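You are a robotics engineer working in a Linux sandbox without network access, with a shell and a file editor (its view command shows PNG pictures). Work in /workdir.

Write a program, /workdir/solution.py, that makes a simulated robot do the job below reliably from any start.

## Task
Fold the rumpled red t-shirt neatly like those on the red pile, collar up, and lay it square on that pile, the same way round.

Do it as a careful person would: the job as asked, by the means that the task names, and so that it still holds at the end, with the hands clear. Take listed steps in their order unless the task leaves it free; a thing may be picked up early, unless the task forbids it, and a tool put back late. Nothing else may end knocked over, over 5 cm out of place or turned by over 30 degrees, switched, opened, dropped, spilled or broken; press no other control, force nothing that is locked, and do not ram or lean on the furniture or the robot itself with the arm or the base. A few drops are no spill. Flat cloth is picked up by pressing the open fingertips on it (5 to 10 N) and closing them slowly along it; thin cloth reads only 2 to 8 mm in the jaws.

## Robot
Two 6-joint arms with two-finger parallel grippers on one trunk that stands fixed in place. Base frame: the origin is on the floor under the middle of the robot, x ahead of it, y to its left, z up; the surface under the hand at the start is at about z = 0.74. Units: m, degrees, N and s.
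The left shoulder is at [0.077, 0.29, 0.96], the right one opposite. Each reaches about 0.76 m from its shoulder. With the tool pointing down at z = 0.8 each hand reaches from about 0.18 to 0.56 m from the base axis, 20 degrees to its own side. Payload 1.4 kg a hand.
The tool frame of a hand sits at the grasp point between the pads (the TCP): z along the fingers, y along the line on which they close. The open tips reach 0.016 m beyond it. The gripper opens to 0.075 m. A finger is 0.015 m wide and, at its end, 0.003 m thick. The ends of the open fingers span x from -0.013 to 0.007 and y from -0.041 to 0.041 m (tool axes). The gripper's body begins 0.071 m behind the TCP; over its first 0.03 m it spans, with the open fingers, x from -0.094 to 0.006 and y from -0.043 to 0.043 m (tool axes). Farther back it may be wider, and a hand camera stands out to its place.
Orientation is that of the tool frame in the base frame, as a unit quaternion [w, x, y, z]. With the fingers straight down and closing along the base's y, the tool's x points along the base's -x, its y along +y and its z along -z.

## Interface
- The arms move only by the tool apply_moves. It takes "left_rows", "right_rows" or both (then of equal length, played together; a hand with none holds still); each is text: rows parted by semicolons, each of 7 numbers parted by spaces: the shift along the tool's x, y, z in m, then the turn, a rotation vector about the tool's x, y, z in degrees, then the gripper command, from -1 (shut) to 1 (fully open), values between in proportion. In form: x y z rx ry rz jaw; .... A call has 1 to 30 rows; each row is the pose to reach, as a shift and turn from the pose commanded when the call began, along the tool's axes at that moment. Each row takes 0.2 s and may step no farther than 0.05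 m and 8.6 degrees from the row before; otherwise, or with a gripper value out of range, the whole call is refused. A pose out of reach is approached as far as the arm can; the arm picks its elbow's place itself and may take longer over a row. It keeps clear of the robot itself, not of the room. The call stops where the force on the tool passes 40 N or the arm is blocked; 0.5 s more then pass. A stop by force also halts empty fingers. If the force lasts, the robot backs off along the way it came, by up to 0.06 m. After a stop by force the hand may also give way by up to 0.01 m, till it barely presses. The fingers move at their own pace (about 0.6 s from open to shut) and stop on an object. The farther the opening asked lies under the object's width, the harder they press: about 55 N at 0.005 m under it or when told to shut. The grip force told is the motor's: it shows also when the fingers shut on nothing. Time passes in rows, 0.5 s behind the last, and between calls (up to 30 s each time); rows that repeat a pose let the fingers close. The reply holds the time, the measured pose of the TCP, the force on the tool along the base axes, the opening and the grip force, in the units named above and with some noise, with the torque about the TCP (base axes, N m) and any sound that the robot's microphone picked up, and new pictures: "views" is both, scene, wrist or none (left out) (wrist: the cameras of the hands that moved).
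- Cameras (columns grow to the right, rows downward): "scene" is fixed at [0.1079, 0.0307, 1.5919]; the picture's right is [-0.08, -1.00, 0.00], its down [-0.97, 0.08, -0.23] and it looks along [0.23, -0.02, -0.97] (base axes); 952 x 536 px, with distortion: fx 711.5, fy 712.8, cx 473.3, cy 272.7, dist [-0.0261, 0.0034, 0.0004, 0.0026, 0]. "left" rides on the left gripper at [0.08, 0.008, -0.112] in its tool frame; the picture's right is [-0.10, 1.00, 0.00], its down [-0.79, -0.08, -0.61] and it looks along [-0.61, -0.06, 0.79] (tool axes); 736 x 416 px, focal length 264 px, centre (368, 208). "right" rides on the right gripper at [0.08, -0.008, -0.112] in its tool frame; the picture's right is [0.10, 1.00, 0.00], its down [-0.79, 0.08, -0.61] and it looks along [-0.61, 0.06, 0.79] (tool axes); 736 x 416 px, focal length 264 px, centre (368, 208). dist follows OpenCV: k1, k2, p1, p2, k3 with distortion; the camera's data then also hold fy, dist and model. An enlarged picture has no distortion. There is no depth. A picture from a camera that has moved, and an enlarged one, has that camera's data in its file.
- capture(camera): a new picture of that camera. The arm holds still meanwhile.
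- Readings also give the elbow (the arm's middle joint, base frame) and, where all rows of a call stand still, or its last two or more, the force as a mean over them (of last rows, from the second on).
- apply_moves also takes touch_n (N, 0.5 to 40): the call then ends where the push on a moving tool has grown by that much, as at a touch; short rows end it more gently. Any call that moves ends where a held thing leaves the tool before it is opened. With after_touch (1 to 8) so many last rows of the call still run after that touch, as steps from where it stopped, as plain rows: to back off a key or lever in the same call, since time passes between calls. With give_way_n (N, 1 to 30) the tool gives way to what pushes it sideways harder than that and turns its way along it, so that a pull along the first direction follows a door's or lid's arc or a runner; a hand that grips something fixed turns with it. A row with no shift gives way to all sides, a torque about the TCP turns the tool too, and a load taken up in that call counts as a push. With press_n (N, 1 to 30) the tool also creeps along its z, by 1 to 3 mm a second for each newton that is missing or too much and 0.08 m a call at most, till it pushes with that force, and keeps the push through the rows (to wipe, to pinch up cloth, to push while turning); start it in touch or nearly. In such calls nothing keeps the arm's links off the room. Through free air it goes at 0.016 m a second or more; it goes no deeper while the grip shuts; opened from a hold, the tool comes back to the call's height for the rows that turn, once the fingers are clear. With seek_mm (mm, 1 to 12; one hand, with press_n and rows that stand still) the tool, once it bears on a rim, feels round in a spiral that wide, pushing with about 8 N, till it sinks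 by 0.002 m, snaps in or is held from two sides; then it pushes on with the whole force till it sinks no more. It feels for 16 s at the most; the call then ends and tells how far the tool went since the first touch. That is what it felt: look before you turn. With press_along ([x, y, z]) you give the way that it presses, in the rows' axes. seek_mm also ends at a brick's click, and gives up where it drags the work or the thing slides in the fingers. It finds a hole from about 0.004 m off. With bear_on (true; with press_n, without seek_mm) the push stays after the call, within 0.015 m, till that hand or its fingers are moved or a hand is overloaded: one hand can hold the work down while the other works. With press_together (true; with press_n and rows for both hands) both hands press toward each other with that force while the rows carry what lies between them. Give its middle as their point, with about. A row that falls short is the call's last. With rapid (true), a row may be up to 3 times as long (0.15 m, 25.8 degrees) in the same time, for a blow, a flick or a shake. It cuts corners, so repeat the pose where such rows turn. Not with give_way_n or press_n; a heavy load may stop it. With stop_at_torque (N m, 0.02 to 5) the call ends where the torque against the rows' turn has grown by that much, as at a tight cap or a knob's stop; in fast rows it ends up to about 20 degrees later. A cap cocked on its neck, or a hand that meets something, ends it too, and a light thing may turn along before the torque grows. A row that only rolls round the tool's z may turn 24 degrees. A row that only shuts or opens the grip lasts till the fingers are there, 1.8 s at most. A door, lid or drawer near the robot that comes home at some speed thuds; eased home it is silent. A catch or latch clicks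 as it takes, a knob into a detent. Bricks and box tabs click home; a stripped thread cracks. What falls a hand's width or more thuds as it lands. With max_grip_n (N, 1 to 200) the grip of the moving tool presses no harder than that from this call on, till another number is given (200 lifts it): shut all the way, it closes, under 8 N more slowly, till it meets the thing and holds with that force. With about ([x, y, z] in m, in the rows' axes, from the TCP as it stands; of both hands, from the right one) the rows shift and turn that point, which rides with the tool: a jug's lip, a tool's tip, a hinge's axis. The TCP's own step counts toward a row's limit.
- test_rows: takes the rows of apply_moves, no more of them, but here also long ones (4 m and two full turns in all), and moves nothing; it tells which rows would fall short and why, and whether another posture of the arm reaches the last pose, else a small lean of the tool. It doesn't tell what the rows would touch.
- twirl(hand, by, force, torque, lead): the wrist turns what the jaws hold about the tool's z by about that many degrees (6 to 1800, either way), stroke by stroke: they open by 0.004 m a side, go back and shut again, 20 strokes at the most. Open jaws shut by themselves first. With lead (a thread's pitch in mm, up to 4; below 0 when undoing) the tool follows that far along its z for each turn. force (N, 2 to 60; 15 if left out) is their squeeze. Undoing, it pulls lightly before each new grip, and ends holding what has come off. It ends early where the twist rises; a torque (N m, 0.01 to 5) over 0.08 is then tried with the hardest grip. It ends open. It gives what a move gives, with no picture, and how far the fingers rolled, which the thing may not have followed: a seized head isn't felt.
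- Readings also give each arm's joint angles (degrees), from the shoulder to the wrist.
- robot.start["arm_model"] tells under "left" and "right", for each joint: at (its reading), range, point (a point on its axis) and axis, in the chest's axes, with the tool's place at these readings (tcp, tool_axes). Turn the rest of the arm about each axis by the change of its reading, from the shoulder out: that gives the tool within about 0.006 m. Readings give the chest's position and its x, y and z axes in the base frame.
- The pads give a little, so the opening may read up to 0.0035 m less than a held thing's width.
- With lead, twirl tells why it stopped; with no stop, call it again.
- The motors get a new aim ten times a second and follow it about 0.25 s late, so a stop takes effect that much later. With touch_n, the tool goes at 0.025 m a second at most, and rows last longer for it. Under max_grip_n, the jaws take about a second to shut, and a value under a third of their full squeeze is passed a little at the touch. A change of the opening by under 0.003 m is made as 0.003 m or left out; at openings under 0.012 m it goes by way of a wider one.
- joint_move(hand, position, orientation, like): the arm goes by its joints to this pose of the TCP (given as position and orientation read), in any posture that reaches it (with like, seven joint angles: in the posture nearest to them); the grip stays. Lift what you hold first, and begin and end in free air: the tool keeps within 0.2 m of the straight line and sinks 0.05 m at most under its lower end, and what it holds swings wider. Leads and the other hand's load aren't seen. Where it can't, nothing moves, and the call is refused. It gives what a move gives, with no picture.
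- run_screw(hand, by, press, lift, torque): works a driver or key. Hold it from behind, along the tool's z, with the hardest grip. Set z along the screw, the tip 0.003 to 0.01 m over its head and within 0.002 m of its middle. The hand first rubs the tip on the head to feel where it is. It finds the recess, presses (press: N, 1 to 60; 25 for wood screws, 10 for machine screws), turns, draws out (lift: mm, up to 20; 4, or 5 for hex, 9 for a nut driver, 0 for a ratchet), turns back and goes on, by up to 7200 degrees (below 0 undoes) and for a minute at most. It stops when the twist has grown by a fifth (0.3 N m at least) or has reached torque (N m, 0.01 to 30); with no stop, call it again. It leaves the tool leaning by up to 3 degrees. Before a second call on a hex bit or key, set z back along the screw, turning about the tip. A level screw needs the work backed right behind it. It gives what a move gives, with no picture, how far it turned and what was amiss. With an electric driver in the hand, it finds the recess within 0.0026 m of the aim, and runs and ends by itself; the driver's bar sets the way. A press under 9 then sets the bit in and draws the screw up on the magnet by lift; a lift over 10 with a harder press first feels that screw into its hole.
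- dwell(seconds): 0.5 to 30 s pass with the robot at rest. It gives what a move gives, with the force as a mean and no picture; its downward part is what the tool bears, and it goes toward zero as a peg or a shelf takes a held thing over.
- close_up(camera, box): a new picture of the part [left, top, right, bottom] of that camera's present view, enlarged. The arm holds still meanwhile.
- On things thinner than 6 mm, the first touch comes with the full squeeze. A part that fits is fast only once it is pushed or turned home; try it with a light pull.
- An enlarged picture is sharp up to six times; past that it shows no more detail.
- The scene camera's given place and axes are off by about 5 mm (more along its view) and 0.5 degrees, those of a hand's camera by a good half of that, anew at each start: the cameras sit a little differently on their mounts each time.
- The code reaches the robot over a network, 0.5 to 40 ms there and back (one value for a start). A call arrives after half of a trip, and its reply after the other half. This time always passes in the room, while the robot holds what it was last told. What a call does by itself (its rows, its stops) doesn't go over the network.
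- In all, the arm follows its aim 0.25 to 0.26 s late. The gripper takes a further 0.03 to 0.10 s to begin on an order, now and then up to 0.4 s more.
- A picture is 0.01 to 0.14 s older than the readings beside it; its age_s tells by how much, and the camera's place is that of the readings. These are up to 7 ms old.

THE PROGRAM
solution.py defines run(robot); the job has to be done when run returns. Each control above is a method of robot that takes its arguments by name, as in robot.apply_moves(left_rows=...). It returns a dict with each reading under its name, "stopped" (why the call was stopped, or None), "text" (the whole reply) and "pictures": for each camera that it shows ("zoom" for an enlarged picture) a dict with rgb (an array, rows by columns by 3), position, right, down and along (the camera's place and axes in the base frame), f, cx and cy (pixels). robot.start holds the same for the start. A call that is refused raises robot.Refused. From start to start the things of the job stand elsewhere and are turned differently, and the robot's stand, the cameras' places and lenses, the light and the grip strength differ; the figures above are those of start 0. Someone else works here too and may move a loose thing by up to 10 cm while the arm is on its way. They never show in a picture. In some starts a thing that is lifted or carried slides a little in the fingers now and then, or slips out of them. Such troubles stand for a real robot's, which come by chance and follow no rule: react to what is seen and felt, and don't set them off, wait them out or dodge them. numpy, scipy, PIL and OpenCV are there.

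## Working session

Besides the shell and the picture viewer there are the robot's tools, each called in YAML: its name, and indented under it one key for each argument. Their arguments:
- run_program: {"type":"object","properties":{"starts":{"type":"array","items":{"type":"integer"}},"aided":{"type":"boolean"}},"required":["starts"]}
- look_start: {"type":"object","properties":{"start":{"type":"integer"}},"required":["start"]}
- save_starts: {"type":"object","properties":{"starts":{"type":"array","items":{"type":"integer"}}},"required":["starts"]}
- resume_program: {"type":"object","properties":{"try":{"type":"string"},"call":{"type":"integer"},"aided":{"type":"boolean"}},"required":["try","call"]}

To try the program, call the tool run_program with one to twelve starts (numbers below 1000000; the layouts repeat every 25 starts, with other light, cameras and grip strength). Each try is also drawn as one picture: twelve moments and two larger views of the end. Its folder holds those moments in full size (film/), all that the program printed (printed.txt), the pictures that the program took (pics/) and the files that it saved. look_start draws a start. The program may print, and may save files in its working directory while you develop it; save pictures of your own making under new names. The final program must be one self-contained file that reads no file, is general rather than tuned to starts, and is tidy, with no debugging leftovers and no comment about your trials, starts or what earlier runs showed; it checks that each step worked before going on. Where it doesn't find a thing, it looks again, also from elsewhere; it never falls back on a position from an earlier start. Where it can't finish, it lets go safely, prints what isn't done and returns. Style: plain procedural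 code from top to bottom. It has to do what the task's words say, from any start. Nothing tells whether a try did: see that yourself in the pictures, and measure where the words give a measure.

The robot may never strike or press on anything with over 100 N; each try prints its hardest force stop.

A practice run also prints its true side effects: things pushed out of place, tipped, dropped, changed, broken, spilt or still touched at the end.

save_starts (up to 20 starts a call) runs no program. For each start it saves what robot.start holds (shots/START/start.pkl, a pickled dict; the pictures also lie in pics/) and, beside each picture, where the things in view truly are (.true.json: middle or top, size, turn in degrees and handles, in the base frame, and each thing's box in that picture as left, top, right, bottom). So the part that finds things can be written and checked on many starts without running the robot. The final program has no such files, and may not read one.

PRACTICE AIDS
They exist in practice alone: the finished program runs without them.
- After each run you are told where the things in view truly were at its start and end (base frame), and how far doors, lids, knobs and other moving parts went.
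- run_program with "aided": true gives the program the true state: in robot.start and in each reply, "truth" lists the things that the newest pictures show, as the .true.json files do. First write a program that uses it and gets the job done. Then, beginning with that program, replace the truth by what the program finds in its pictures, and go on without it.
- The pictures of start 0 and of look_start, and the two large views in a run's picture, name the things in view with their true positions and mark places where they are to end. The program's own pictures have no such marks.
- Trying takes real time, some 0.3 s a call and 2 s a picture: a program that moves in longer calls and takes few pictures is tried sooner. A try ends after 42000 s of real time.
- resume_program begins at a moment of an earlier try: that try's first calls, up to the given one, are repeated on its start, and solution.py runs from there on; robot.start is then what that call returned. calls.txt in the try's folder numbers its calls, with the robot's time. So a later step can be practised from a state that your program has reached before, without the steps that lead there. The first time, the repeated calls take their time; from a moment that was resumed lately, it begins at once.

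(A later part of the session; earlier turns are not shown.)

```bash
cd /workdir; wc -l src/*; cat src/a_head.py src/b_arm.py
```

```text
  123 src/a_head.py
  152 src/b_arm.py
  177 src/c_move.py
  181 src/d_see.py
  190 src/e_find.py
  240 src/f_plan.py
  441 src/g_steps.py
 1504 total
"""Folds the rumpled t-shirt like those on the pile and lays it on that pile.

The shirt is opened and smoothed by hanging it from both hands and drawing it onto the table: by its
cuffs, then by its hem. Hung from one fold line and laid down to and fro, it becomes a strip with
both sides turned under. Lifted across its middle, the strip doubles, and so it is laid on the pile.
Every step is chosen from a fresh look at the shirt, so a step that fails is made good.
"""
import cv2
import numpy as np
from scipy.spatial import cKDTree
from scipy.spatial.transform import Rotation

# The robot. A pose is: fingertip x, y, z, yaw, lean toward x, lean toward y, opening.
HANDS = ("left", "right")
SIDE = {"left": 1, "right": -1}
BASE = {"left": np.array([0.06, 0.3, 0.96]), "right": np.array([0.06, -0.3, 0.96])}
JOINT_LOW = np.array([-148, -88, 20, -88, 2, -118])
JOINT_HIGH = np.array([173, 118, 175, 88, 178, 118])
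RADII = np.array([0.015, 0.035, 0.06, 0.025, 0.04, 0.04, 0.05, 0.045, 0.055, 0.065, 0.05])
TIP = 0.017
FINGER_EDGE = 0.0003
EMPTY_JAWS = 0.0012
HEM_LAYERS = 0.0021
TWO_LAYERS = 0.0028
THREE_LAYERS = 0.005
PARKS = {"left": (0.2, 0.56), "right": (0.14, -0.58)}
LEANS = np.array([(x, y) for x in range(-80, 81, 10) for y in range(-80, 81, 10) if np.hypot(x, y) < 87], float)
LEVEL_LEANS = np.array([(along, across) for along in range(-35, 41, 5) for across in (-1, 0, 1)], float)

# The table and the shirts. Places on a shirt are reckoned from the hull of its printed boat.
TABLE = 0.74
TABLE_SIZE = np.array([0.55, 0.9])
PILE_TO_TABLE_MIDDLE = (0.06, 0.3)
PILE_HEIGHT = 0.042
FOLDED_SIZE = np.array([0.222, 0.182])
HALF_BODY = 0.157
STRIP_WIDTH = 0.164
SIDE_FOLD = 0.076
LAST_FOLD = -0.037
MOST_MISS = 0.025
MOST_STICKING_OUT = 0.015
MOST_CREASE = 0.06
HULL_TO_MIDDLE = 0.08
PRINT_AREA = 0.0036
MOST_ROUNDS = 36

# Ways to lay down cloth that hangs from both hands, reckoned from where the hands end: (toward the
# cloth, to the left). A path's places are: toward the cloth, height, and how much higher one hand is.
BY_CORNERS = {"span": 0.37, "path": [(0.325, 0.4, 0.04), (0.28, 0.32, 0.04), (0.1, 0.125, 0.02), (0, 0.03, -0.02)],
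              "covers": [(-0.03, 0.2), (-0.01, -0.18), (0.1, -0.18), (0.22, 0.19), (0.22, -0.1), (0.35, 0)]}
BY_CUFFS = {"span": 0.42, "path": [(0.33, 0.36, 0), (0.31, 0.29, 0), (0.08, 0.09, 0), (0, 0.02, 0)],
            "covers": [(q, k * t) for q, t in ((-0.06, 0.05), (-0.04, 0.21), (0.05, 0.22), (0.17, 0.16), (0.3, 0.15)) for k in (1, -1)]}
BY_HEM = {"span": 0.29, "path": [(0.435, 0.44, 0), (0.415, 0.395, 0), (0.21, 0.21, 0), (0.06, 0.06, 0), (0, 0.014, 0)],
          "covers": [(q, k * t) for q, t in ((0, 0.14), (0.12, 0.16), (0.25, 0.185), (0.35, 0.17), (0.4, 0.06)) for k in (1, -1)]}
BY_RIM = dict(BY_CUFFS, span=0.44, path=[(0.35, 0.43, 0), (0.33, 0.32, 0), (0.08, 0.09, 0), (0, 0.02, 0)])
BY_FOLD = {"span": 0.11, "path": [(0.21, 0.3, 0), (0.205, 0.19, 0), (0.03, 0.05, 0), (0, 0.02, 0)],
           "covers": [(q, t) for q in (-0.04, 0.09, 0.22) for t in (-0.13, 0.13)]}
TO_AND_FRO = {"span": 0.38, "path": [(-0.03, 0.335, 0), (-0.025, 0.293, 0), (0.116, 0.153, 0), (0.21, 0.141, 0),
                                     (0.146, 0.136, 0), (0.035, 0.045, 0), (0, 0.017, 0)],
              "covers": [(q, t) for q in (-0.025, 0.17) for t in np.linspace(-0.22, 0.22, 9)]}
ONTO_PILE = [(0.115, 0.279), (0.112, 0.232), (0.03, 0.172), (-0.052, 0.091), (-0.086, 0.057)]

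# Charts are views from straight above, in which each cell holds what is seen there.
CELL = 0.002
GRID = np.stack(np.meshgrid(np.arange(0.1, 0.95, CELL), np.arange(-0.8, 0.8, CELL), indexing="ij"), -1)
UNSEEN, OTHER, BLUE, PALE, RED = range(5)

state = {}
import os, re, time, pickle  # dbg
np.set_printoptions(precision=3, suppress=True, linewidth=200)  # dbg
T0 = time.time()  # dbg
def dbg(*a): print(f"[{time.time()-T0:.0f}|{state['reply'].get('time_s')}]", *a, file=open("log.txt", "a"))  # dbg
def which(): return int(re.search(r"start(\d+)", os.getcwd()).group(1))  # dbg
def V(name): return {**dict(redo=0, once=0, strip=0), **VARIANTS.get(int(os.environ.get("VAR", which() // 100 % 10)), {})}[name]  # dbg
VARIANTS = {7: dict(redo=1), 1: dict(once=1), 2: dict(strip=1, once=1)}  # dbg
def keep(name, **k): state["kept"] = state.get("kept", 0) + 1; pickle.dump(dict(k, state={a: b for a, b in state.items() if a not in ("robot", "last", "steps")}), open(f"k{state['kept']:02d}_{name}.pkl", "wb"))  # dbg


# ---------------------------------------------------------------- plane geometry

def unit(v):
    v = np.asarray(v, float)
    return v / (length(v)[..., None] + 1e-12)


def length(v):
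    return np.sqrt(np.einsum("...i,...i", v, v))


def way(angle):
    return np.stack([np.cos(np.radians(angle)), np.sin(np.radians(angle))], -1)


def heading(v):
    return np.degrees(np.arctan2(v[..., 1], v[..., 0]))


def wrap(angle, period=360):
    return (angle + period / 2) % period - period / 2


def into(frame, points):
    """Points as (ahead, to the left) in a frame, which is (x, y, heading)."""
    return (points - frame[:2]) @ way([frame[2], frame[2] + 90]).T


def out_of(frame, points):
    return frame[:2] + np.asarray(points) @ way([frame[2], frame[2] + 90])


def ahead_of(frame, by):
    return np.r_[out_of(frame, [by, 0]), frame[2]]


def inside(frame, size, points):
    """How far the points lie inside the rectangle of that size around the frame."""
    margins = size / 2 - np.abs(into(frame, points))
    return np.minimum(margins[..., 0], margins[..., 1])


def bearing(hand, point):
    return heading(point[..., :2] - BASE[hand][:2])


# ---------------------------------------------------------------- the arms' postures

def tool_axes(poses):
    angles = np.radians(np.atleast_2d(poses)[:, 3:6])
    zero = np.zeros(len(angles))
    lean = Rotation.from_rotvec(np.c_[angles[:, 2], -angles[:, 1], zero])
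    yaw = Rotation.from_rotvec(np.c_[zero, zero, angles[:, 0]])
    return lean.as_matrix() @ yaw.as_matrix() * [-1, 1, -1]


def measured(hand):
    reply = state["reply"]
    axes = Rotation.from_quat(np.roll(reply[hand + "_orientation"], -1)).as_matrix()
    lean = unit(axes[:2, 2]) * np.degrees(np.arccos(np.clip(-axes[2, 2], -1, 1)))
    pose = np.r_[reply[hand + "_position"] + TIP * axes[:, 2], 0, lean, reply[hand + "_width"]]
    yaw = -heading((tool_axes(pose)[0].T @ axes)[:, 0])
    pose[3] = bearing(hand, pose) + wrap(yaw - bearing(hand, pose))
    return pose


def arm_shape(hand, poses):
    """The room left in the joints, as a length, and the centres of balls that cover hand and arm."""
    poses = np.atleast_2d(poses)
    axes, tip, up = tool_axes(poses), poses[:, :3], np.array([0, 0, 1.0])
    wrist = tip - axes @ [0.044, 0, 0.1665 + TIP]
    out = unit((wrist - BASE[hand]) * [1, 1, 0])
    across = np.cross(up, out)
    pitch = np.arctan2((axes[:, :, 2] * out).sum(1), axes[:, 2, 2]) % (2 * np.pi)
    link = out * np.sin(pitch)[:, None] + up * np.cos(pitch)[:, None]
    motor = np.cross(link, across)
    shoulder, knuckle = BASE[hand] + 0.02 * out, wrist - 0.0738 * link
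    span = length(knuckle - shoulder)
    bend = np.arccos(np.clip((span**2 - 0.264**2 - 0.2522**2) / (2 * 0.264 * 0.2522), -1, 1))
    swing = np.arctan2(((knuckle - shoulder) * out).sum(1), knuckle[:, 2] - shoulder[:, 2])
    swing -= np.arctan2(0.2522 * np.sin(bend), 0.264 + 0.2522 * np.cos(bend))
    elbow = shoulder + 0.264 * (out * np.sin(swing)[:, None] + up * np.cos(swing)[:, None])
    roll = np.arctan2(-(axes[:, :, 1] * motor).sum(1), -(axes[:, :, 0] * motor).sum(1))
    joints = np.degrees(np.c_[-SIDE[hand] * np.arctan2(out[:, 1], out[:, 0]), swing, bend + 0.24,
                              pitch - swing - bend - 0.24, np.arccos((axes[:, :, 2] * across).sum(1)), roll])
    slack = np.minimum(np.minimum(joints - JOINT_LOW, JOINT_HIGH - joints).min(1) / 500, 0.512 - span)
    balls = [tip + axes @ p for p in ([0, 0, -0.015], [-0.02, 0, -0.06], [-0.044, 0, -0.105], [0.08, 0, -0.133])]
    balls += [wrist, wrist + 0.062 * motor] + [knuckle + k * (elbow - knuckle) for k in (0, 0.33, 0.66, 1)]
    return slack, np.stack(balls + [(elbow + shoulder) / 2], 1)


def levers(hand, pose):
    """How far the fingertips rise or sink for each radian of the shoulder, the elbow and the first two joints of the wrist."""
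    balls = arm_shape(hand, pose)[1][0]
    out, motor = way(bearing(hand, balls[4])), unit(balls[5] - balls[4])
    return np.r_[(pose[:2] - [BASE[hand][:2], balls[9, :2], balls[6, :2]]) @ out, np.cross(motor, pose[:3] - balls[4])[2]]


def sag(hand, pose):
    """How much lower the fingertips truly are than they read, going by the heights at which they have met the table."""
    arms, heights = state["touches"][hand][:, :4], state["touches"][hand][:, 4]
    return levers(hand, pose) @ np.linalg.solve(arms.T @ arms + 0.0035 * np.eye(4), arms.T @ heights)


def note_touch(hand):
    """Notes the height at which the hand presses on the cloth, unless that is too far off to be the table's."""
    pose = measured(hand)
    slope = tool_axes(pose)[0, 2, 0]
    height = pose[2] - TABLE - max(-0.007 * slope, 0.013 * slope) - 0.0025
    dbg("touch", hand, round(height * 1000), "expected", round(sag(hand, pose) * 1000))  # dbg
    if abs(height - sag(hand, pose)) < 0.022:
        state["touches"][hand] = np.vstack([state["touches"][hand], np.r_[levers(hand, pose), height]])


def from_wall(points):
    """How far points lie before the wall behind the table. Till the table is found, the arms stay near."""
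    if "table" not in state:
        return 0.62 - points[..., 0]
    return TABLE_SIZE[0] / 2 - (points[..., :2] - state["table"][:2]) @ way(state["table"][2])


def clearance(hand, poses, stretch=0.0):
    """How far each pose is from the wall, the table, the pile, the robot's own body and, plus the stretch, a joint's end."""
    slack, balls = arm_shape(hand, poses)
    wall = from_wall(balls) - RADII - 0.015
    trunk = length(np.maximum(np.abs(balls) - [0.163, 0.42, 0.85], 0)) - RADII
    table = balls[:, 2:, 2] - TABLE - RADII[2:] * 0.8
    if "pile" in state:
        beside = np.maximum(-inside(state["pile"], FOLDED_SIZE, balls[:, 2:, :2] - state["offset"]), 0)
        table = np.minimum(table, np.hypot(beside, balls[:, 2:, 2] - TABLE - PILE_HEIGHT) - RADII[2:])
    posts = balls[:, :6, None] - list(BASE.values())
    posts[..., 2] = np.maximum(posts[..., 2] - 0.2, 0)
    posts = length(posts).min(2) - RADII[:6] - 0.055
    return np.minimum(slack + stretch, np.concatenate([wall, trunk, table, posts], 1).min(1))


def arms_apart(left, right):
    """The gaps between two arms, given as their balls. Elbows get more room, as they lag when the hands rise."""
    radii = RADII + 0.02 * (np.arange(len(RADII)) > 7)
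    return (length(left[..., :, None, :] - right[..., None, :, :]) - radii - radii[:, None]).min((-2, -1))


def leaned(hand, poses, checked):
    """The poses, each with the least further lean that makes it reachable and, unless that is checked already, clear."""
    further = np.arange(-60, 96, 5.0)
    tries = np.repeat(poses[:, None], len(further), 1)
    tries[..., 4:6] += further[:, None] * way(bearing(hand, poses))[:, None]
    room = arm_shape(hand, tries.reshape(-1, 7))[0] + 0.002 if checked else clearance(hand, tries.reshape(-1, 7))
    return tries[np.arange(len(poses)), np.argmax(np.minimum(room, 0.004).reshape(len(poses), -1) - np.abs(further) * 2e-5, 1)]


def postures(hand, wish, level, before, give):
    """Poses at the wished fingertip place, with their costs. Level ones set both fingertips down within 2 mm.

    However a hand leans, its jaws are to close across the wished yaw, give or take so many degrees.
    """
    usual = bearing(hand, wish) if before is None else before[hand][3]
    wish = np.r_[wish[:3], usual + wrap(wish[3] - usual), wish[4:]]
    yaws = wish[3] + give * np.linspace(-2.25, 2.25, 13 if level else 7)
    leans = np.tile(LEANS, (len(yaws), 1, 1))
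    if level:
        leans = np.array([out_of([0, 0, yaw], LEVEL_LEANS * [1, 0.11 / wish[6]]) for yaw in yaws])
    poses = np.tile(wish, (*leans.shape[:2], 1))
    poses[..., 3], poses[..., 4:6] = yaws[:, None], leans
    poses = poses.reshape(-1, 7)
    cost = length((poses - wish)[:, 3:6] / [give, 35, 35]) ** 2
    if level:
        cost += 1.5 * np.tile(np.abs(LEVEL_LEANS[:, 1]), len(yaws))
    askew = poses[:, 3] - heading(poses[:, 4:6])
    roll = wrap(heading(way(askew) * np.c_[np.cos(np.radians(length(poses[:, 4:6]))), np.ones(len(poses))]) - askew)
    poses[:, 3] += roll
    cost += (roll / 40) ** 2 + np.maximum(0.015 - clearance(hand, poses, 0.008 * level), 0) * 1500
    cost += np.maximum(np.abs(poses[:, 3] - bearing(hand, wish)) - 120, 0)
    if before is not None:
        cost += length((poses - before[hand])[:, 4:6] / 70) ** 2
    best = np.argsort(cost)[:70]
    return poses[best], cost[best]


def stance(wishes, level=False, before=None, give=20):
    """Reachable poses for one hand or both, as like the wished ones as may be, and how awkward they are."""
    poses, costs = zip(*[postures(hand, wishes[hand], level, before, give) if hand in wishes else (state[hand][None], np.zeros(1))
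                         for hand in HANDS])
    gap = arms_apart(arm_shape("left", poses[0])[1][:, None], arm_shape("right", poses[1])[1])
    cost = costs[0][:, None] + costs[1] + np.maximum(0.015 - gap, 0) * 1500
    best = np.unravel_index(np.argmin(cost), cost.shape)
    chosen = {hand: choices[k] for hand, choices, k in zip(HANDS, poses, best) if hand in wishes}
    return {hand: pose + np.eye(7)[2] * sag(hand, pose) for hand, pose in chosen.items()}, cost[best]


def stances(all_wishes, give=20):
    """The legs of a move through these wishes, with postures that follow smoothly on one another."""
    legs = [present()]
    for wishes in all_wishes:
        legs.append(dict(stance(wishes, before=legs[-1], give=give)[0], step=0.04))
    return legs[1:]
```

```bash
cd /workdir; cat src/c_move.py src/d_see.py
```

```text
# ---------------------------------------------------------------- moving

def play(paths, rapid=False):
    """Sends the hands along their paths, a pose a row. Tells whether they got to the end."""
    for hand, path in paths.items():  # dbg
        if clearance(hand, path).min() < 0: dbg("!! tight", hand, path[clearance(hand, path).argmin()], clearance(hand, path).min().round(3))  # dbg
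    if least_gap(paths) < 0.003: dbg("!! arms", least_gap(paths).round(3))  # dbg
    for first in range(0, len(next(iter(paths.values()))), 30):
        rows = {}
        for hand, path in paths.items():
            part = np.vstack([state[hand], path[first:first + 30]])
            axes = tool_axes(part)
            tcp = part[:, :3] - TIP * axes[:, :, 2]
            turn = np.degrees(Rotation.from_matrix(axes[0].T @ axes).as_rotvec())
            numbers = np.c_[(tcp - tcp[0]) @ axes[0], turn, np.clip(part[:, 6] / 0.0375 - 1, -1, 1)]
            rows[hand + "_rows"] = ";".join(" ".join(f"{v:.5f}" for v in row) for row in numbers[1:])
        try:
            reply = state["reply"] = state["robot"].apply_moves(rapid=rapid, **rows)
        except state["robot"].Refused as refusal:
            print("A move was refused:", refusal)
            return False
        cut_short = reply["stopped"] or "out of reach" in reply["text"] or "now the measured one" in reply["text"]
        for hand, path in paths.items():
            end = path[first:first + 30][-1]
            state[hand] = np.r_[measured(hand)[:6], state[hand][6]] if cut_short else end
        dbg("   ", *[f"|{h[0]} {measured(h)[:3]} {measured(h)[3:6].round()} e={((measured(h) - state[h])[:3] * 1000).round()} F={reply[h + '_contact_force']} w={reply[h + '_width']}" for h in paths], [l for l in reply["text"].split("\n") if l and not l.startswith(("time_s", "left_", "right_", "chest", "left joints", "right joints"))] or "")  # dbg
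        if cut_short:
            return False
    return True


def route(legs):
    """Cuts legs into rows. A leg maps hands to their next poses, and may give the "step" of a row and say that it is "checked"."""
    paths = {hand: [state[hand]] for hand in HANDS if any(hand in leg for leg in legs)}
    limits = []
    for leg in legs:
        step = leg.get("step", 0.044)
        turn = 7.5 * max(step / 0.044, 1)
        ways = {hand: leg.get(hand, path[-1]) - path[-1] for hand, path in paths.items()}
        count = int(max(max(length(w[:3]) / step, length(w[3:6]) / turn) for w in ways.values()) + 0.99) or 1
        limits += [1.1 * turn] * count
        for hand, path in paths.items():
            path.extend(leaned(hand, path[-1] + np.outer(np.arange(1, count + 1) / count, ways[hand]), "checked" in leg))
    turns = [Rotation.from_matrix(tool_axes(path)) for path in paths.values()]
    parts = (np.degrees(np.max([(t[:-1].inv() * t[1:]).magnitude() for t in turns], 0)) // limits + 1).astype(int)
    times = np.concatenate([k + np.arange(1, n + 1) / n for k, n in enumerate(parts)])
    return {hand: np.stack([np.interp(times, np.arange(len(path)), column) for column in np.transpose(path)], 1)
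            for hand, path in paths.items()}


def least_gap(paths):
    return arms_apart(*[arm_shape(hand, paths.get(hand, state[hand]))[1] for hand in HANDS]).min()


def move(*legs):
    return play(route(legs))


def pose_at(point, height, yaw, opening=0.0, lean=(0, 0)):
    """A pose over a place on the charts, which lie a little off from where the hands reckon they are."""
    if inside(state["pile"], FOLDED_SIZE, point) > -0.02 and height > 0:
        height = max(height, PILE_HEIGHT + 0.012)
    point = point - max(0.035 - from_wall(point), 0) * way(state["table"][2])
    return np.r_[point + state["offset"], TABLE + height, yaw, lean, opening]


def raised(poses, by, opening=None):
    return {hand: np.r_[p[:2], p[2] + by, p[3:6], p[6] if opening is None else opening] for hand, p in poses.items()}


def present(hands=HANDS):
    return {hand: state[hand] for hand in hands}


def travel(goals, first=()):
    """Swings empty hands round their shoulders to the goals, clear above all that lies on the table."""
    legs = [{} for _ in range(4)]
    for hand, goal in goals.items():
        ends = np.array([first[-1].get(hand, state[hand]) if first else state[hand], goal])
        radii, angles = length(ends[:, :2] - BASE[hand][:2]), bearing(hand, ends)
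        far = length(ends[1, :2] - ends[0, :2]) > 0.06
        for leg, share, least in zip(legs, (0, 0.33, 0.67, 1), (0.1, 0.15, 0.15, 0.1)):
            blend = np.array([1 - share, share])
            leg[hand] = blend @ ends
            leg[hand][:3] = *(BASE[hand][:2] + blend @ radii * way(blend @ angles)), max(leg[hand][2], TABLE + least * far)
    found = []
    for order in ([HANDS], [["left"], ["right"]], [["right"], ["left"]])[:2 * len(goals) - 1]:
        swing = [dict({h: leg[h] for h in hands if h in leg}, step=0.075) for hands in order for leg in legs]
        found.append(route([*first, *swing, goals]))
        if least_gap(found[-1]) > 0.003:
            break
    return play(max(found, key=lambda paths: round(least_gap(paths), 3)), rapid=True)


def unwind(hand, goal):
    """Brings an arm that is caught in a wrong posture to the goal by its joints."""
    robot, axes = state["robot"], tool_axes(goal)[0]
    try:
        state["reply"] = robot.joint_move(hand=hand, position=(goal[:3] - TIP * axes[:, 2]).tolist(), like=list(robot.start[hand + "_joint angles"]),
                                          orientation=np.roll(Rotation.from_matrix(axes).as_quat(), 1).tolist())
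        dbg("!! unwound", hand, measured(hand), goal, state["reply"]["text"])  # dbg
        state[hand] = np.r_[(measured(hand) if state["reply"]["stopped"] else goal)[:6], state[hand][6]]
    except robot.Refused as refusal:
        print("A move was refused:", refusal)


def park(first=()):
    """Takes both arms out of the scene camera's view of the table."""
    goals = {}
    for hand in HANDS:
        place = np.array(PARKS[hand])
        if length(state[hand][:2] - place) > 0.02:
            roll = np.clip(state[hand][3] - bearing(hand, place), -70, 70)
            goals[hand] = np.r_[place, TABLE + 0.22, bearing(hand, place) + roll, 0, 0, 0.035]
    if goals and not travel(goals, first):
        for hand, goal in goals.items():
            if not travel({hand: goal}):
                unwind(hand, goal)
    for hand in goals:
        if length((measured(hand) - state[hand])[:6] / [1, 1, 1, 300, 300, 300]) > 0.02:
            dbg("!! resync", hand, measured(hand) - state[hand])  # dbg
            state[hand] = np.r_[measured(hand)[:6], state[hand][6]]


def let_go():
    """Opens the fingers a little where they are, draws them out of the cloth and parks the arms."""
    shut = present([hand for hand in HANDS if state[hand][6] == 0])
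    legs = [raised(shut, by, 0.028) for by in (0.003, 0.006, 0.055) if shut]
    for hand in shut:
        legs[-1][hand][:2] -= 0.04 * tool_axes(shut[hand])[0, :2, 2]
    park(legs)


def holds(hand):
    return state[hand][6] == 0 and EMPTY_JAWS < state["reply"][hand + "_width"] < 0.02


def press(goals, force):
    """Presses the open fingertips on the cloth at the goals, and tells whether they got there."""
    lags = {hand: (measured(hand) - state[hand])[2] for hand in goals}
    lags = {hand: lag - np.clip(lag, -0.002, 0.002) for hand, lag in lags.items()}
    close = {hand: goal + np.eye(7)[2] * (0.002 + FINGER_EDGE * length(goal[4:6])) for hand, goal in goals.items()}
    if not move(dict(raised(goals, 0.026), checked=True), dict(close, step=0.0075, checked=True)):
        return False
    for _ in range(9):
        pushes = {h: state["reply"][h + "_contact_force"][2] + 1500 * ((measured(h) - state[h])[2] - lags[h]) for h in goals}
        deeper = {h: state[h] - np.eye(7)[2] * np.clip((force - pushes[h]) / 2500, 0.002, 0.005) for h in goals if pushes[h] < force}
        if not deeper or not move(dict(deeper, checked=True)):
            break
    return True


def shut_along(hands):
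    """Shuts the fingers along what they press on."""
    shut = raised(present(hands), -0.001, 0)
    for pose in shut.values():
        pose[:2] -= 0.002 * way(pose[3])
    move(*[dict(leg, checked=True) for leg in (shut, shut, raised(shut, 0.002))])
    if any(state["reply"][hand + "_width"] > 0.009 for hand in hands):
        move(dict(raised(present(hands), 0, 0), checked=True))


def between(left, right):
    """The true way from the right fingertips to the left ones, given the hands' poses."""
    return (left - right)[:3] - np.r_[state["bias"]["left"] - state["bias"]["right"], sag("left", left) - sag("right", right)]


def tauten(most):
    """Draws the hands apart till the cloth between them holds them back, and gives their distance."""
    while True:
        across, span = between(state["left"], state["right"]), length(between(*map(measured, HANDS)))
        apart = {hand: state[hand] + np.r_[SIDE[hand] * 0.01 * unit(across), 0, 0, 0, 0] for hand in HANDS}
        apart = {hand: pose for hand, pose in apart.items() if from_wall(pose[:2] - state["offset"]) > 0.03}
        if length(across) - span > 0.009 or length(across) > most or not apart or not move(apart):
            return span


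# ---------------------------------------------------------------- pictures

def disc(radius):
    return cv2.getStructuringElement(cv2.MORPH_ELLIPSE, (2 * radius + 1, 2 * radius + 1))


def grown(mask, radius):
    return cv2.dilate(mask.astype(np.uint8), disc(radius)) > 0


def shrunk(mask, radius):
    return cv2.erode(mask.astype(np.uint8), disc(radius), borderValue=0) > 0


def patches(mask, least_area):
    """The connected parts of a chart's mask with their holes filled, the largest first."""
    borders = cv2.findContours(mask.astype(np.uint8), cv2.RETR_EXTERNAL, cv2.CHAIN_APPROX_SIMPLE)[0]
    borders = sorted((b for b in borders if cv2.contourArea(b) * CELL**2 > least_area), key=cv2.contourArea)
    return [cv2.fillPoly(np.zeros(mask.shape, np.uint8), [b], 1) > 0 for b in borders[::-1]]


def area(mask):
    return np.count_nonzero(mask) * CELL**2


def value_at(chart, points):
    cells = np.clip(np.rint((points - GRID[0, 0]) / CELL).astype(int), 0, np.array(chart.shape) - 1)
    return chart[cells[..., 0], cells[..., 1]]


def camera_axes(picture):
    return np.array([picture["right"], picture["down"], picture["along"]])


def project(picture, points):
    """The column, row and depth at which points appear in a picture."""
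    x, y, depth = np.moveaxis(((points - picture["position"]) @ camera_axes(picture).T).astype(np.float32), -1, 0)
    x, y = (np.clip(v / np.maximum(depth, 1e-4), -2, 2) for v in (x, y))
    k1, k2, p1, p2, k3 = picture.get("dist", np.zeros(5))
    r = x * x + y * y
    gain = 1 + r * (k1 + r * (k2 + r * k3))
    x, y = x * gain + 2 * p1 * x * y + p2 * (r + 2 * x * x), y * gain + p1 * (r + 2 * y * y) + 2 * p2 * x * y
    return picture["f"] * x + picture["cx"], picture.get("fy", picture["f"]) * y + picture["cy"], depth


def from_above(picture, image, height):
    """An image of the picture's size, charted as if all in it lay at that height over the table."""
    columns, rows, _ = project(picture, np.dstack([GRID, np.full(GRID.shape[:2], TABLE + height)]))
    return cv2.remap(image, columns.astype(np.float32), rows.astype(np.float32), cv2.INTER_NEAREST)


def behind_gripper(column, row, opening):
    """By how many pixels a place in a hand's picture lies within the outline of its own gripper."""
    halves = np.array([-150, 14, 52, 90, 160]) + opening * np.array([-900, 950, 1350, 1700, 700])
    return np.minimum(np.interp(row, [0, 160, 225, 285, 310], halves) - np.abs(column - 368), row - 160)


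def sort_colours(picture, camera):
    """What each pixel shows. The shirt's front is red; its back and its sleeves are pale. Deep shade has no colour."""
    red, green, blue = np.moveaxis(np.log(cv2.GaussianBlur(picture["rgb"].astype(np.float32), (0, 0), 1) + 4), -1, 0)
    redness = red - green - 0.55 * (green - blue)
    kinds = np.full(red.shape, OTHER, np.uint8)
    cloth = redness > 0.2 + np.maximum(green - blue - 0.4, 0) + 0.5 * np.maximum(3.4 - red, 0)
    if camera == "scene":
        cloth &= red > np.percentile(red, 95) - 1.75
    if cloth.any():
        kinds[cloth] = PALE
        level = np.percentile(redness[cloth], 70)
        level = max(level, 0.85 * state["first red"].setdefault(camera, level))
        kinds[cloth & (cv2.blur(redness, (3, 3)) > 0.72 * level)] = RED
    kinds[blue - green > 0.03] = BLUE
    for hand in HANDS:
        if hand == camera:
            kinds[behind_gripper(*np.indices(kinds.shape)[::-1], state["reply"][hand + "_width"]) > 0] = UNSEEN
            continue
        for column, row, depth, radius in zip(*project(picture, arm_shape(hand, measured(hand))[1][0]), RADII):
            if depth > 0.08:
                cv2.circle(kinds, (int(column), int(row)), int(picture["f"] * (radius + 0.012) / depth), UNSEEN, -1)
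    return kinds


def take_picture(camera):
    reply = state["robot"].capture(camera=camera)
    picture = dict(reply["pictures"][camera])
    if camera in HANDS:
        picture["position"] = picture["position"] - np.eye(3)[2] * sag(camera, measured(camera))
    state["truth"] = reply.get("truth") or state.get("truth")  # dbg
    picture["kinds"] = sort_colours(picture, camera)
    if camera == "scene": state["scene"] = {k: v for k, v in picture.items() if k not in ("rgb", "kinds")}  # dbg
    state["last"] = picture  # dbg
    return picture


def chart_of(picture, height=0.006):
    return from_above(picture, picture["kinds"], height)


def overlook(hand, frame, size):
    """A pose from which the hand's camera sees a rectangle on the table, from as nearly above it as it can."""
    place, view, focal = state["mounts"][hand]
    leans = LEANS[length(LEANS) < 65]
    yaws = bearing(hand, frame) + np.arange(-105, 106, 15)
    poses = np.array([(0, 0, 0, yaw, *lean, 0) for yaw in yaws for lean in leans])
    axes = tool_axes(poses)
    marks = out_of(frame, [size * (i, j) for i in np.linspace(-0.5, 0.5, 5) for j in np.linspace(-0.5, 0.5, 5)])
    found = []
    for back, height in ((0, 0.42), (0.07, 0.42), (0.14, 0.4), (0.21, 0.38)):
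        eye = np.r_[out_of(frame, [-back, 0]), TABLE + height]
        x, y, depth = np.moveaxis((np.c_[marks, np.full(len(marks), TABLE + 0.04)] - eye) @ axes @ view.T, -1, 0)
        column, row = 368 + focal * x / np.maximum(depth, 0.01), 208 + focal * y / np.maximum(depth, 0.01)
        free = np.min([-behind_gripper(column, row, 0), row, 416 - row, 350 - np.abs(column - 368)], (0, 2))
        poses[:, :3] = eye - axes @ place
        cost = np.maximum(22 - free, 0) / 5 + np.maximum(0.015 - clearance(hand, poses), 0) * 2000 + back * 15
        cost += length(poses[:, 4:6]) / 60 + np.abs(poses[:, 3] - state[hand][3]) / 200
        found.append((cost.min(), poses[cost.argmin()].copy()))
    return min(found, key=lambda f: f[0])[1]


def edges(mask, seen):
    """The (row, column) places along a mask's edge where both sides are seen, and the way outward at each."""
    soft = cv2.GaussianBlur(mask.astype(np.float32), (0, 0), 1.2)
    at = np.nonzero((soft > 0.5) & ~shrunk(soft > 0.5, 1) & shrunk(seen, 5))
    outward = -unit(np.stack([slope[at] for slope in np.gradient(soft)], -1))
    return np.stack(at, -1) + outward / 2, outward


def corrected(picture, tip, error):
    """A hand's picture with its camera turned about the fingertips and shifted."""
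    turn = Rotation.from_rotvec(error[3:]).as_matrix()
    axes = {name: turn @ picture[name] for name in ("right", "down", "along")}
    return dict(picture, position=tip + turn @ (picture["position"] - tip) + error[:3], **axes)


def landing(picture, pixels):
    """Where the rays through (row, column) places meet cloth that lies on the table."""
    slopes = (pixels[:, ::-1] - [picture["cx"], picture["cy"]]) / picture["f"]
    rays = np.c_[slopes, np.ones(len(slopes))] @ camera_axes(picture)
    return picture["position"][:2] + rays[:, :2] * (picture["position"][2] - TABLE - 0.006) / np.maximum(-rays[:, 2:], 0.01)


def by_pile(picture, points, margin):
    """Whether places on the table lie at the pile, or behind it as the picture sees them."""
    eye = picture["position"]
    on_sight_line = points + (eye[:2] - points) * PILE_HEIGHT / (eye[2] - TABLE)
    return inside(state["pile"], FOLDED_SIZE, np.array([points, on_sight_line])).max(0) > -margin


def register(hand, picture, chart):
    """Fits the cloth's edges in a hand's picture to the chart: the hand's error, and the share of edges that fit."""
    cells, normals = edges(chart >= PALE, chart != UNSEEN)
    marks = GRID[0, 0] + cells * CELL
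    cloth, light = picture["kinds"] >= PALE, cv2.blur(picture["rgb"][..., 0], (5, 5))
    dark = shrunk(~cloth & (light < 0.33 * np.percentile(light, 95)), 6)
    pixels, outward = edges(cloth & grown(shrunk(cloth, 6), 12), (picture["kinds"] != UNSEEN) & ~grown(dark, 6))
    tip, eye = measured(hand)[:3], picture["position"]
    spots = landing(picture, pixels)
    steep = length(spots - eye[:2]) < 2.5 * (eye[2] - TABLE)
    free = ~by_pile(picture, spots - state["offset"], 0.03) & (inside(state["table"], TABLE_SIZE, spots) > 0)
    chosen = np.flatnonzero(steep & free)[::2]
    expected, spread = np.r_[-state["offset"], 0, 0, 0, 0], np.array([state["doubt"]] * 2 + [0.008] + [0.05] * 3)
    if len(chosen) < 30 or len(marks) < 30:
        return expected, 0
    pixels, outward, error = pixels[chosen], outward[chosen], expected
    tree = cKDTree(np.c_[marks, 0.02 * normals])
    for gate in np.geomspace(0.03, 0.004, 14):
        spots = landing(corrected(picture, tip, error), pixels)
        steps = landing(corrected(picture, tip, error), pixels + outward) - spots
        nearest = tree.query(np.c_[spots, 0.02 * unit(steps)])[1]
        normal, miss = normals[nearest], spots - marks[nearest]
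        charted = value_at(chart, spots) != UNSEEN
        slant = np.abs((normal * (spots - eye[:2])).sum(1)) / (eye[2] - TABLE)
        weight = charted * np.sqrt(np.minimum(length(steps), 0.002) / 0.01) / (0.0015 + 0.004 * slant + 0.01 * length(spots - tip[:2]))
        weight /= 1 + (length(miss) / gate) ** 2
        moved = [landing(corrected(picture, tip, error + 1e-4 * e), pixels) - spots for e in np.eye(6)]
        slopes = (np.array(moved) * normal).sum(-1).T / 1e-4
        system = np.vstack([slopes * weight[:, None], np.diag(1 / spread)])
        wanted = np.r_[-(miss * normal).sum(1) * weight, (expected - error) / spread]
        error = error + np.linalg.lstsq(system, wanted, rcond=None)[0]
    return error, np.count_nonzero(charted & (length(miss) < 0.005 + 0.006 * slant)) / max(np.count_nonzero(charted), 30)
```

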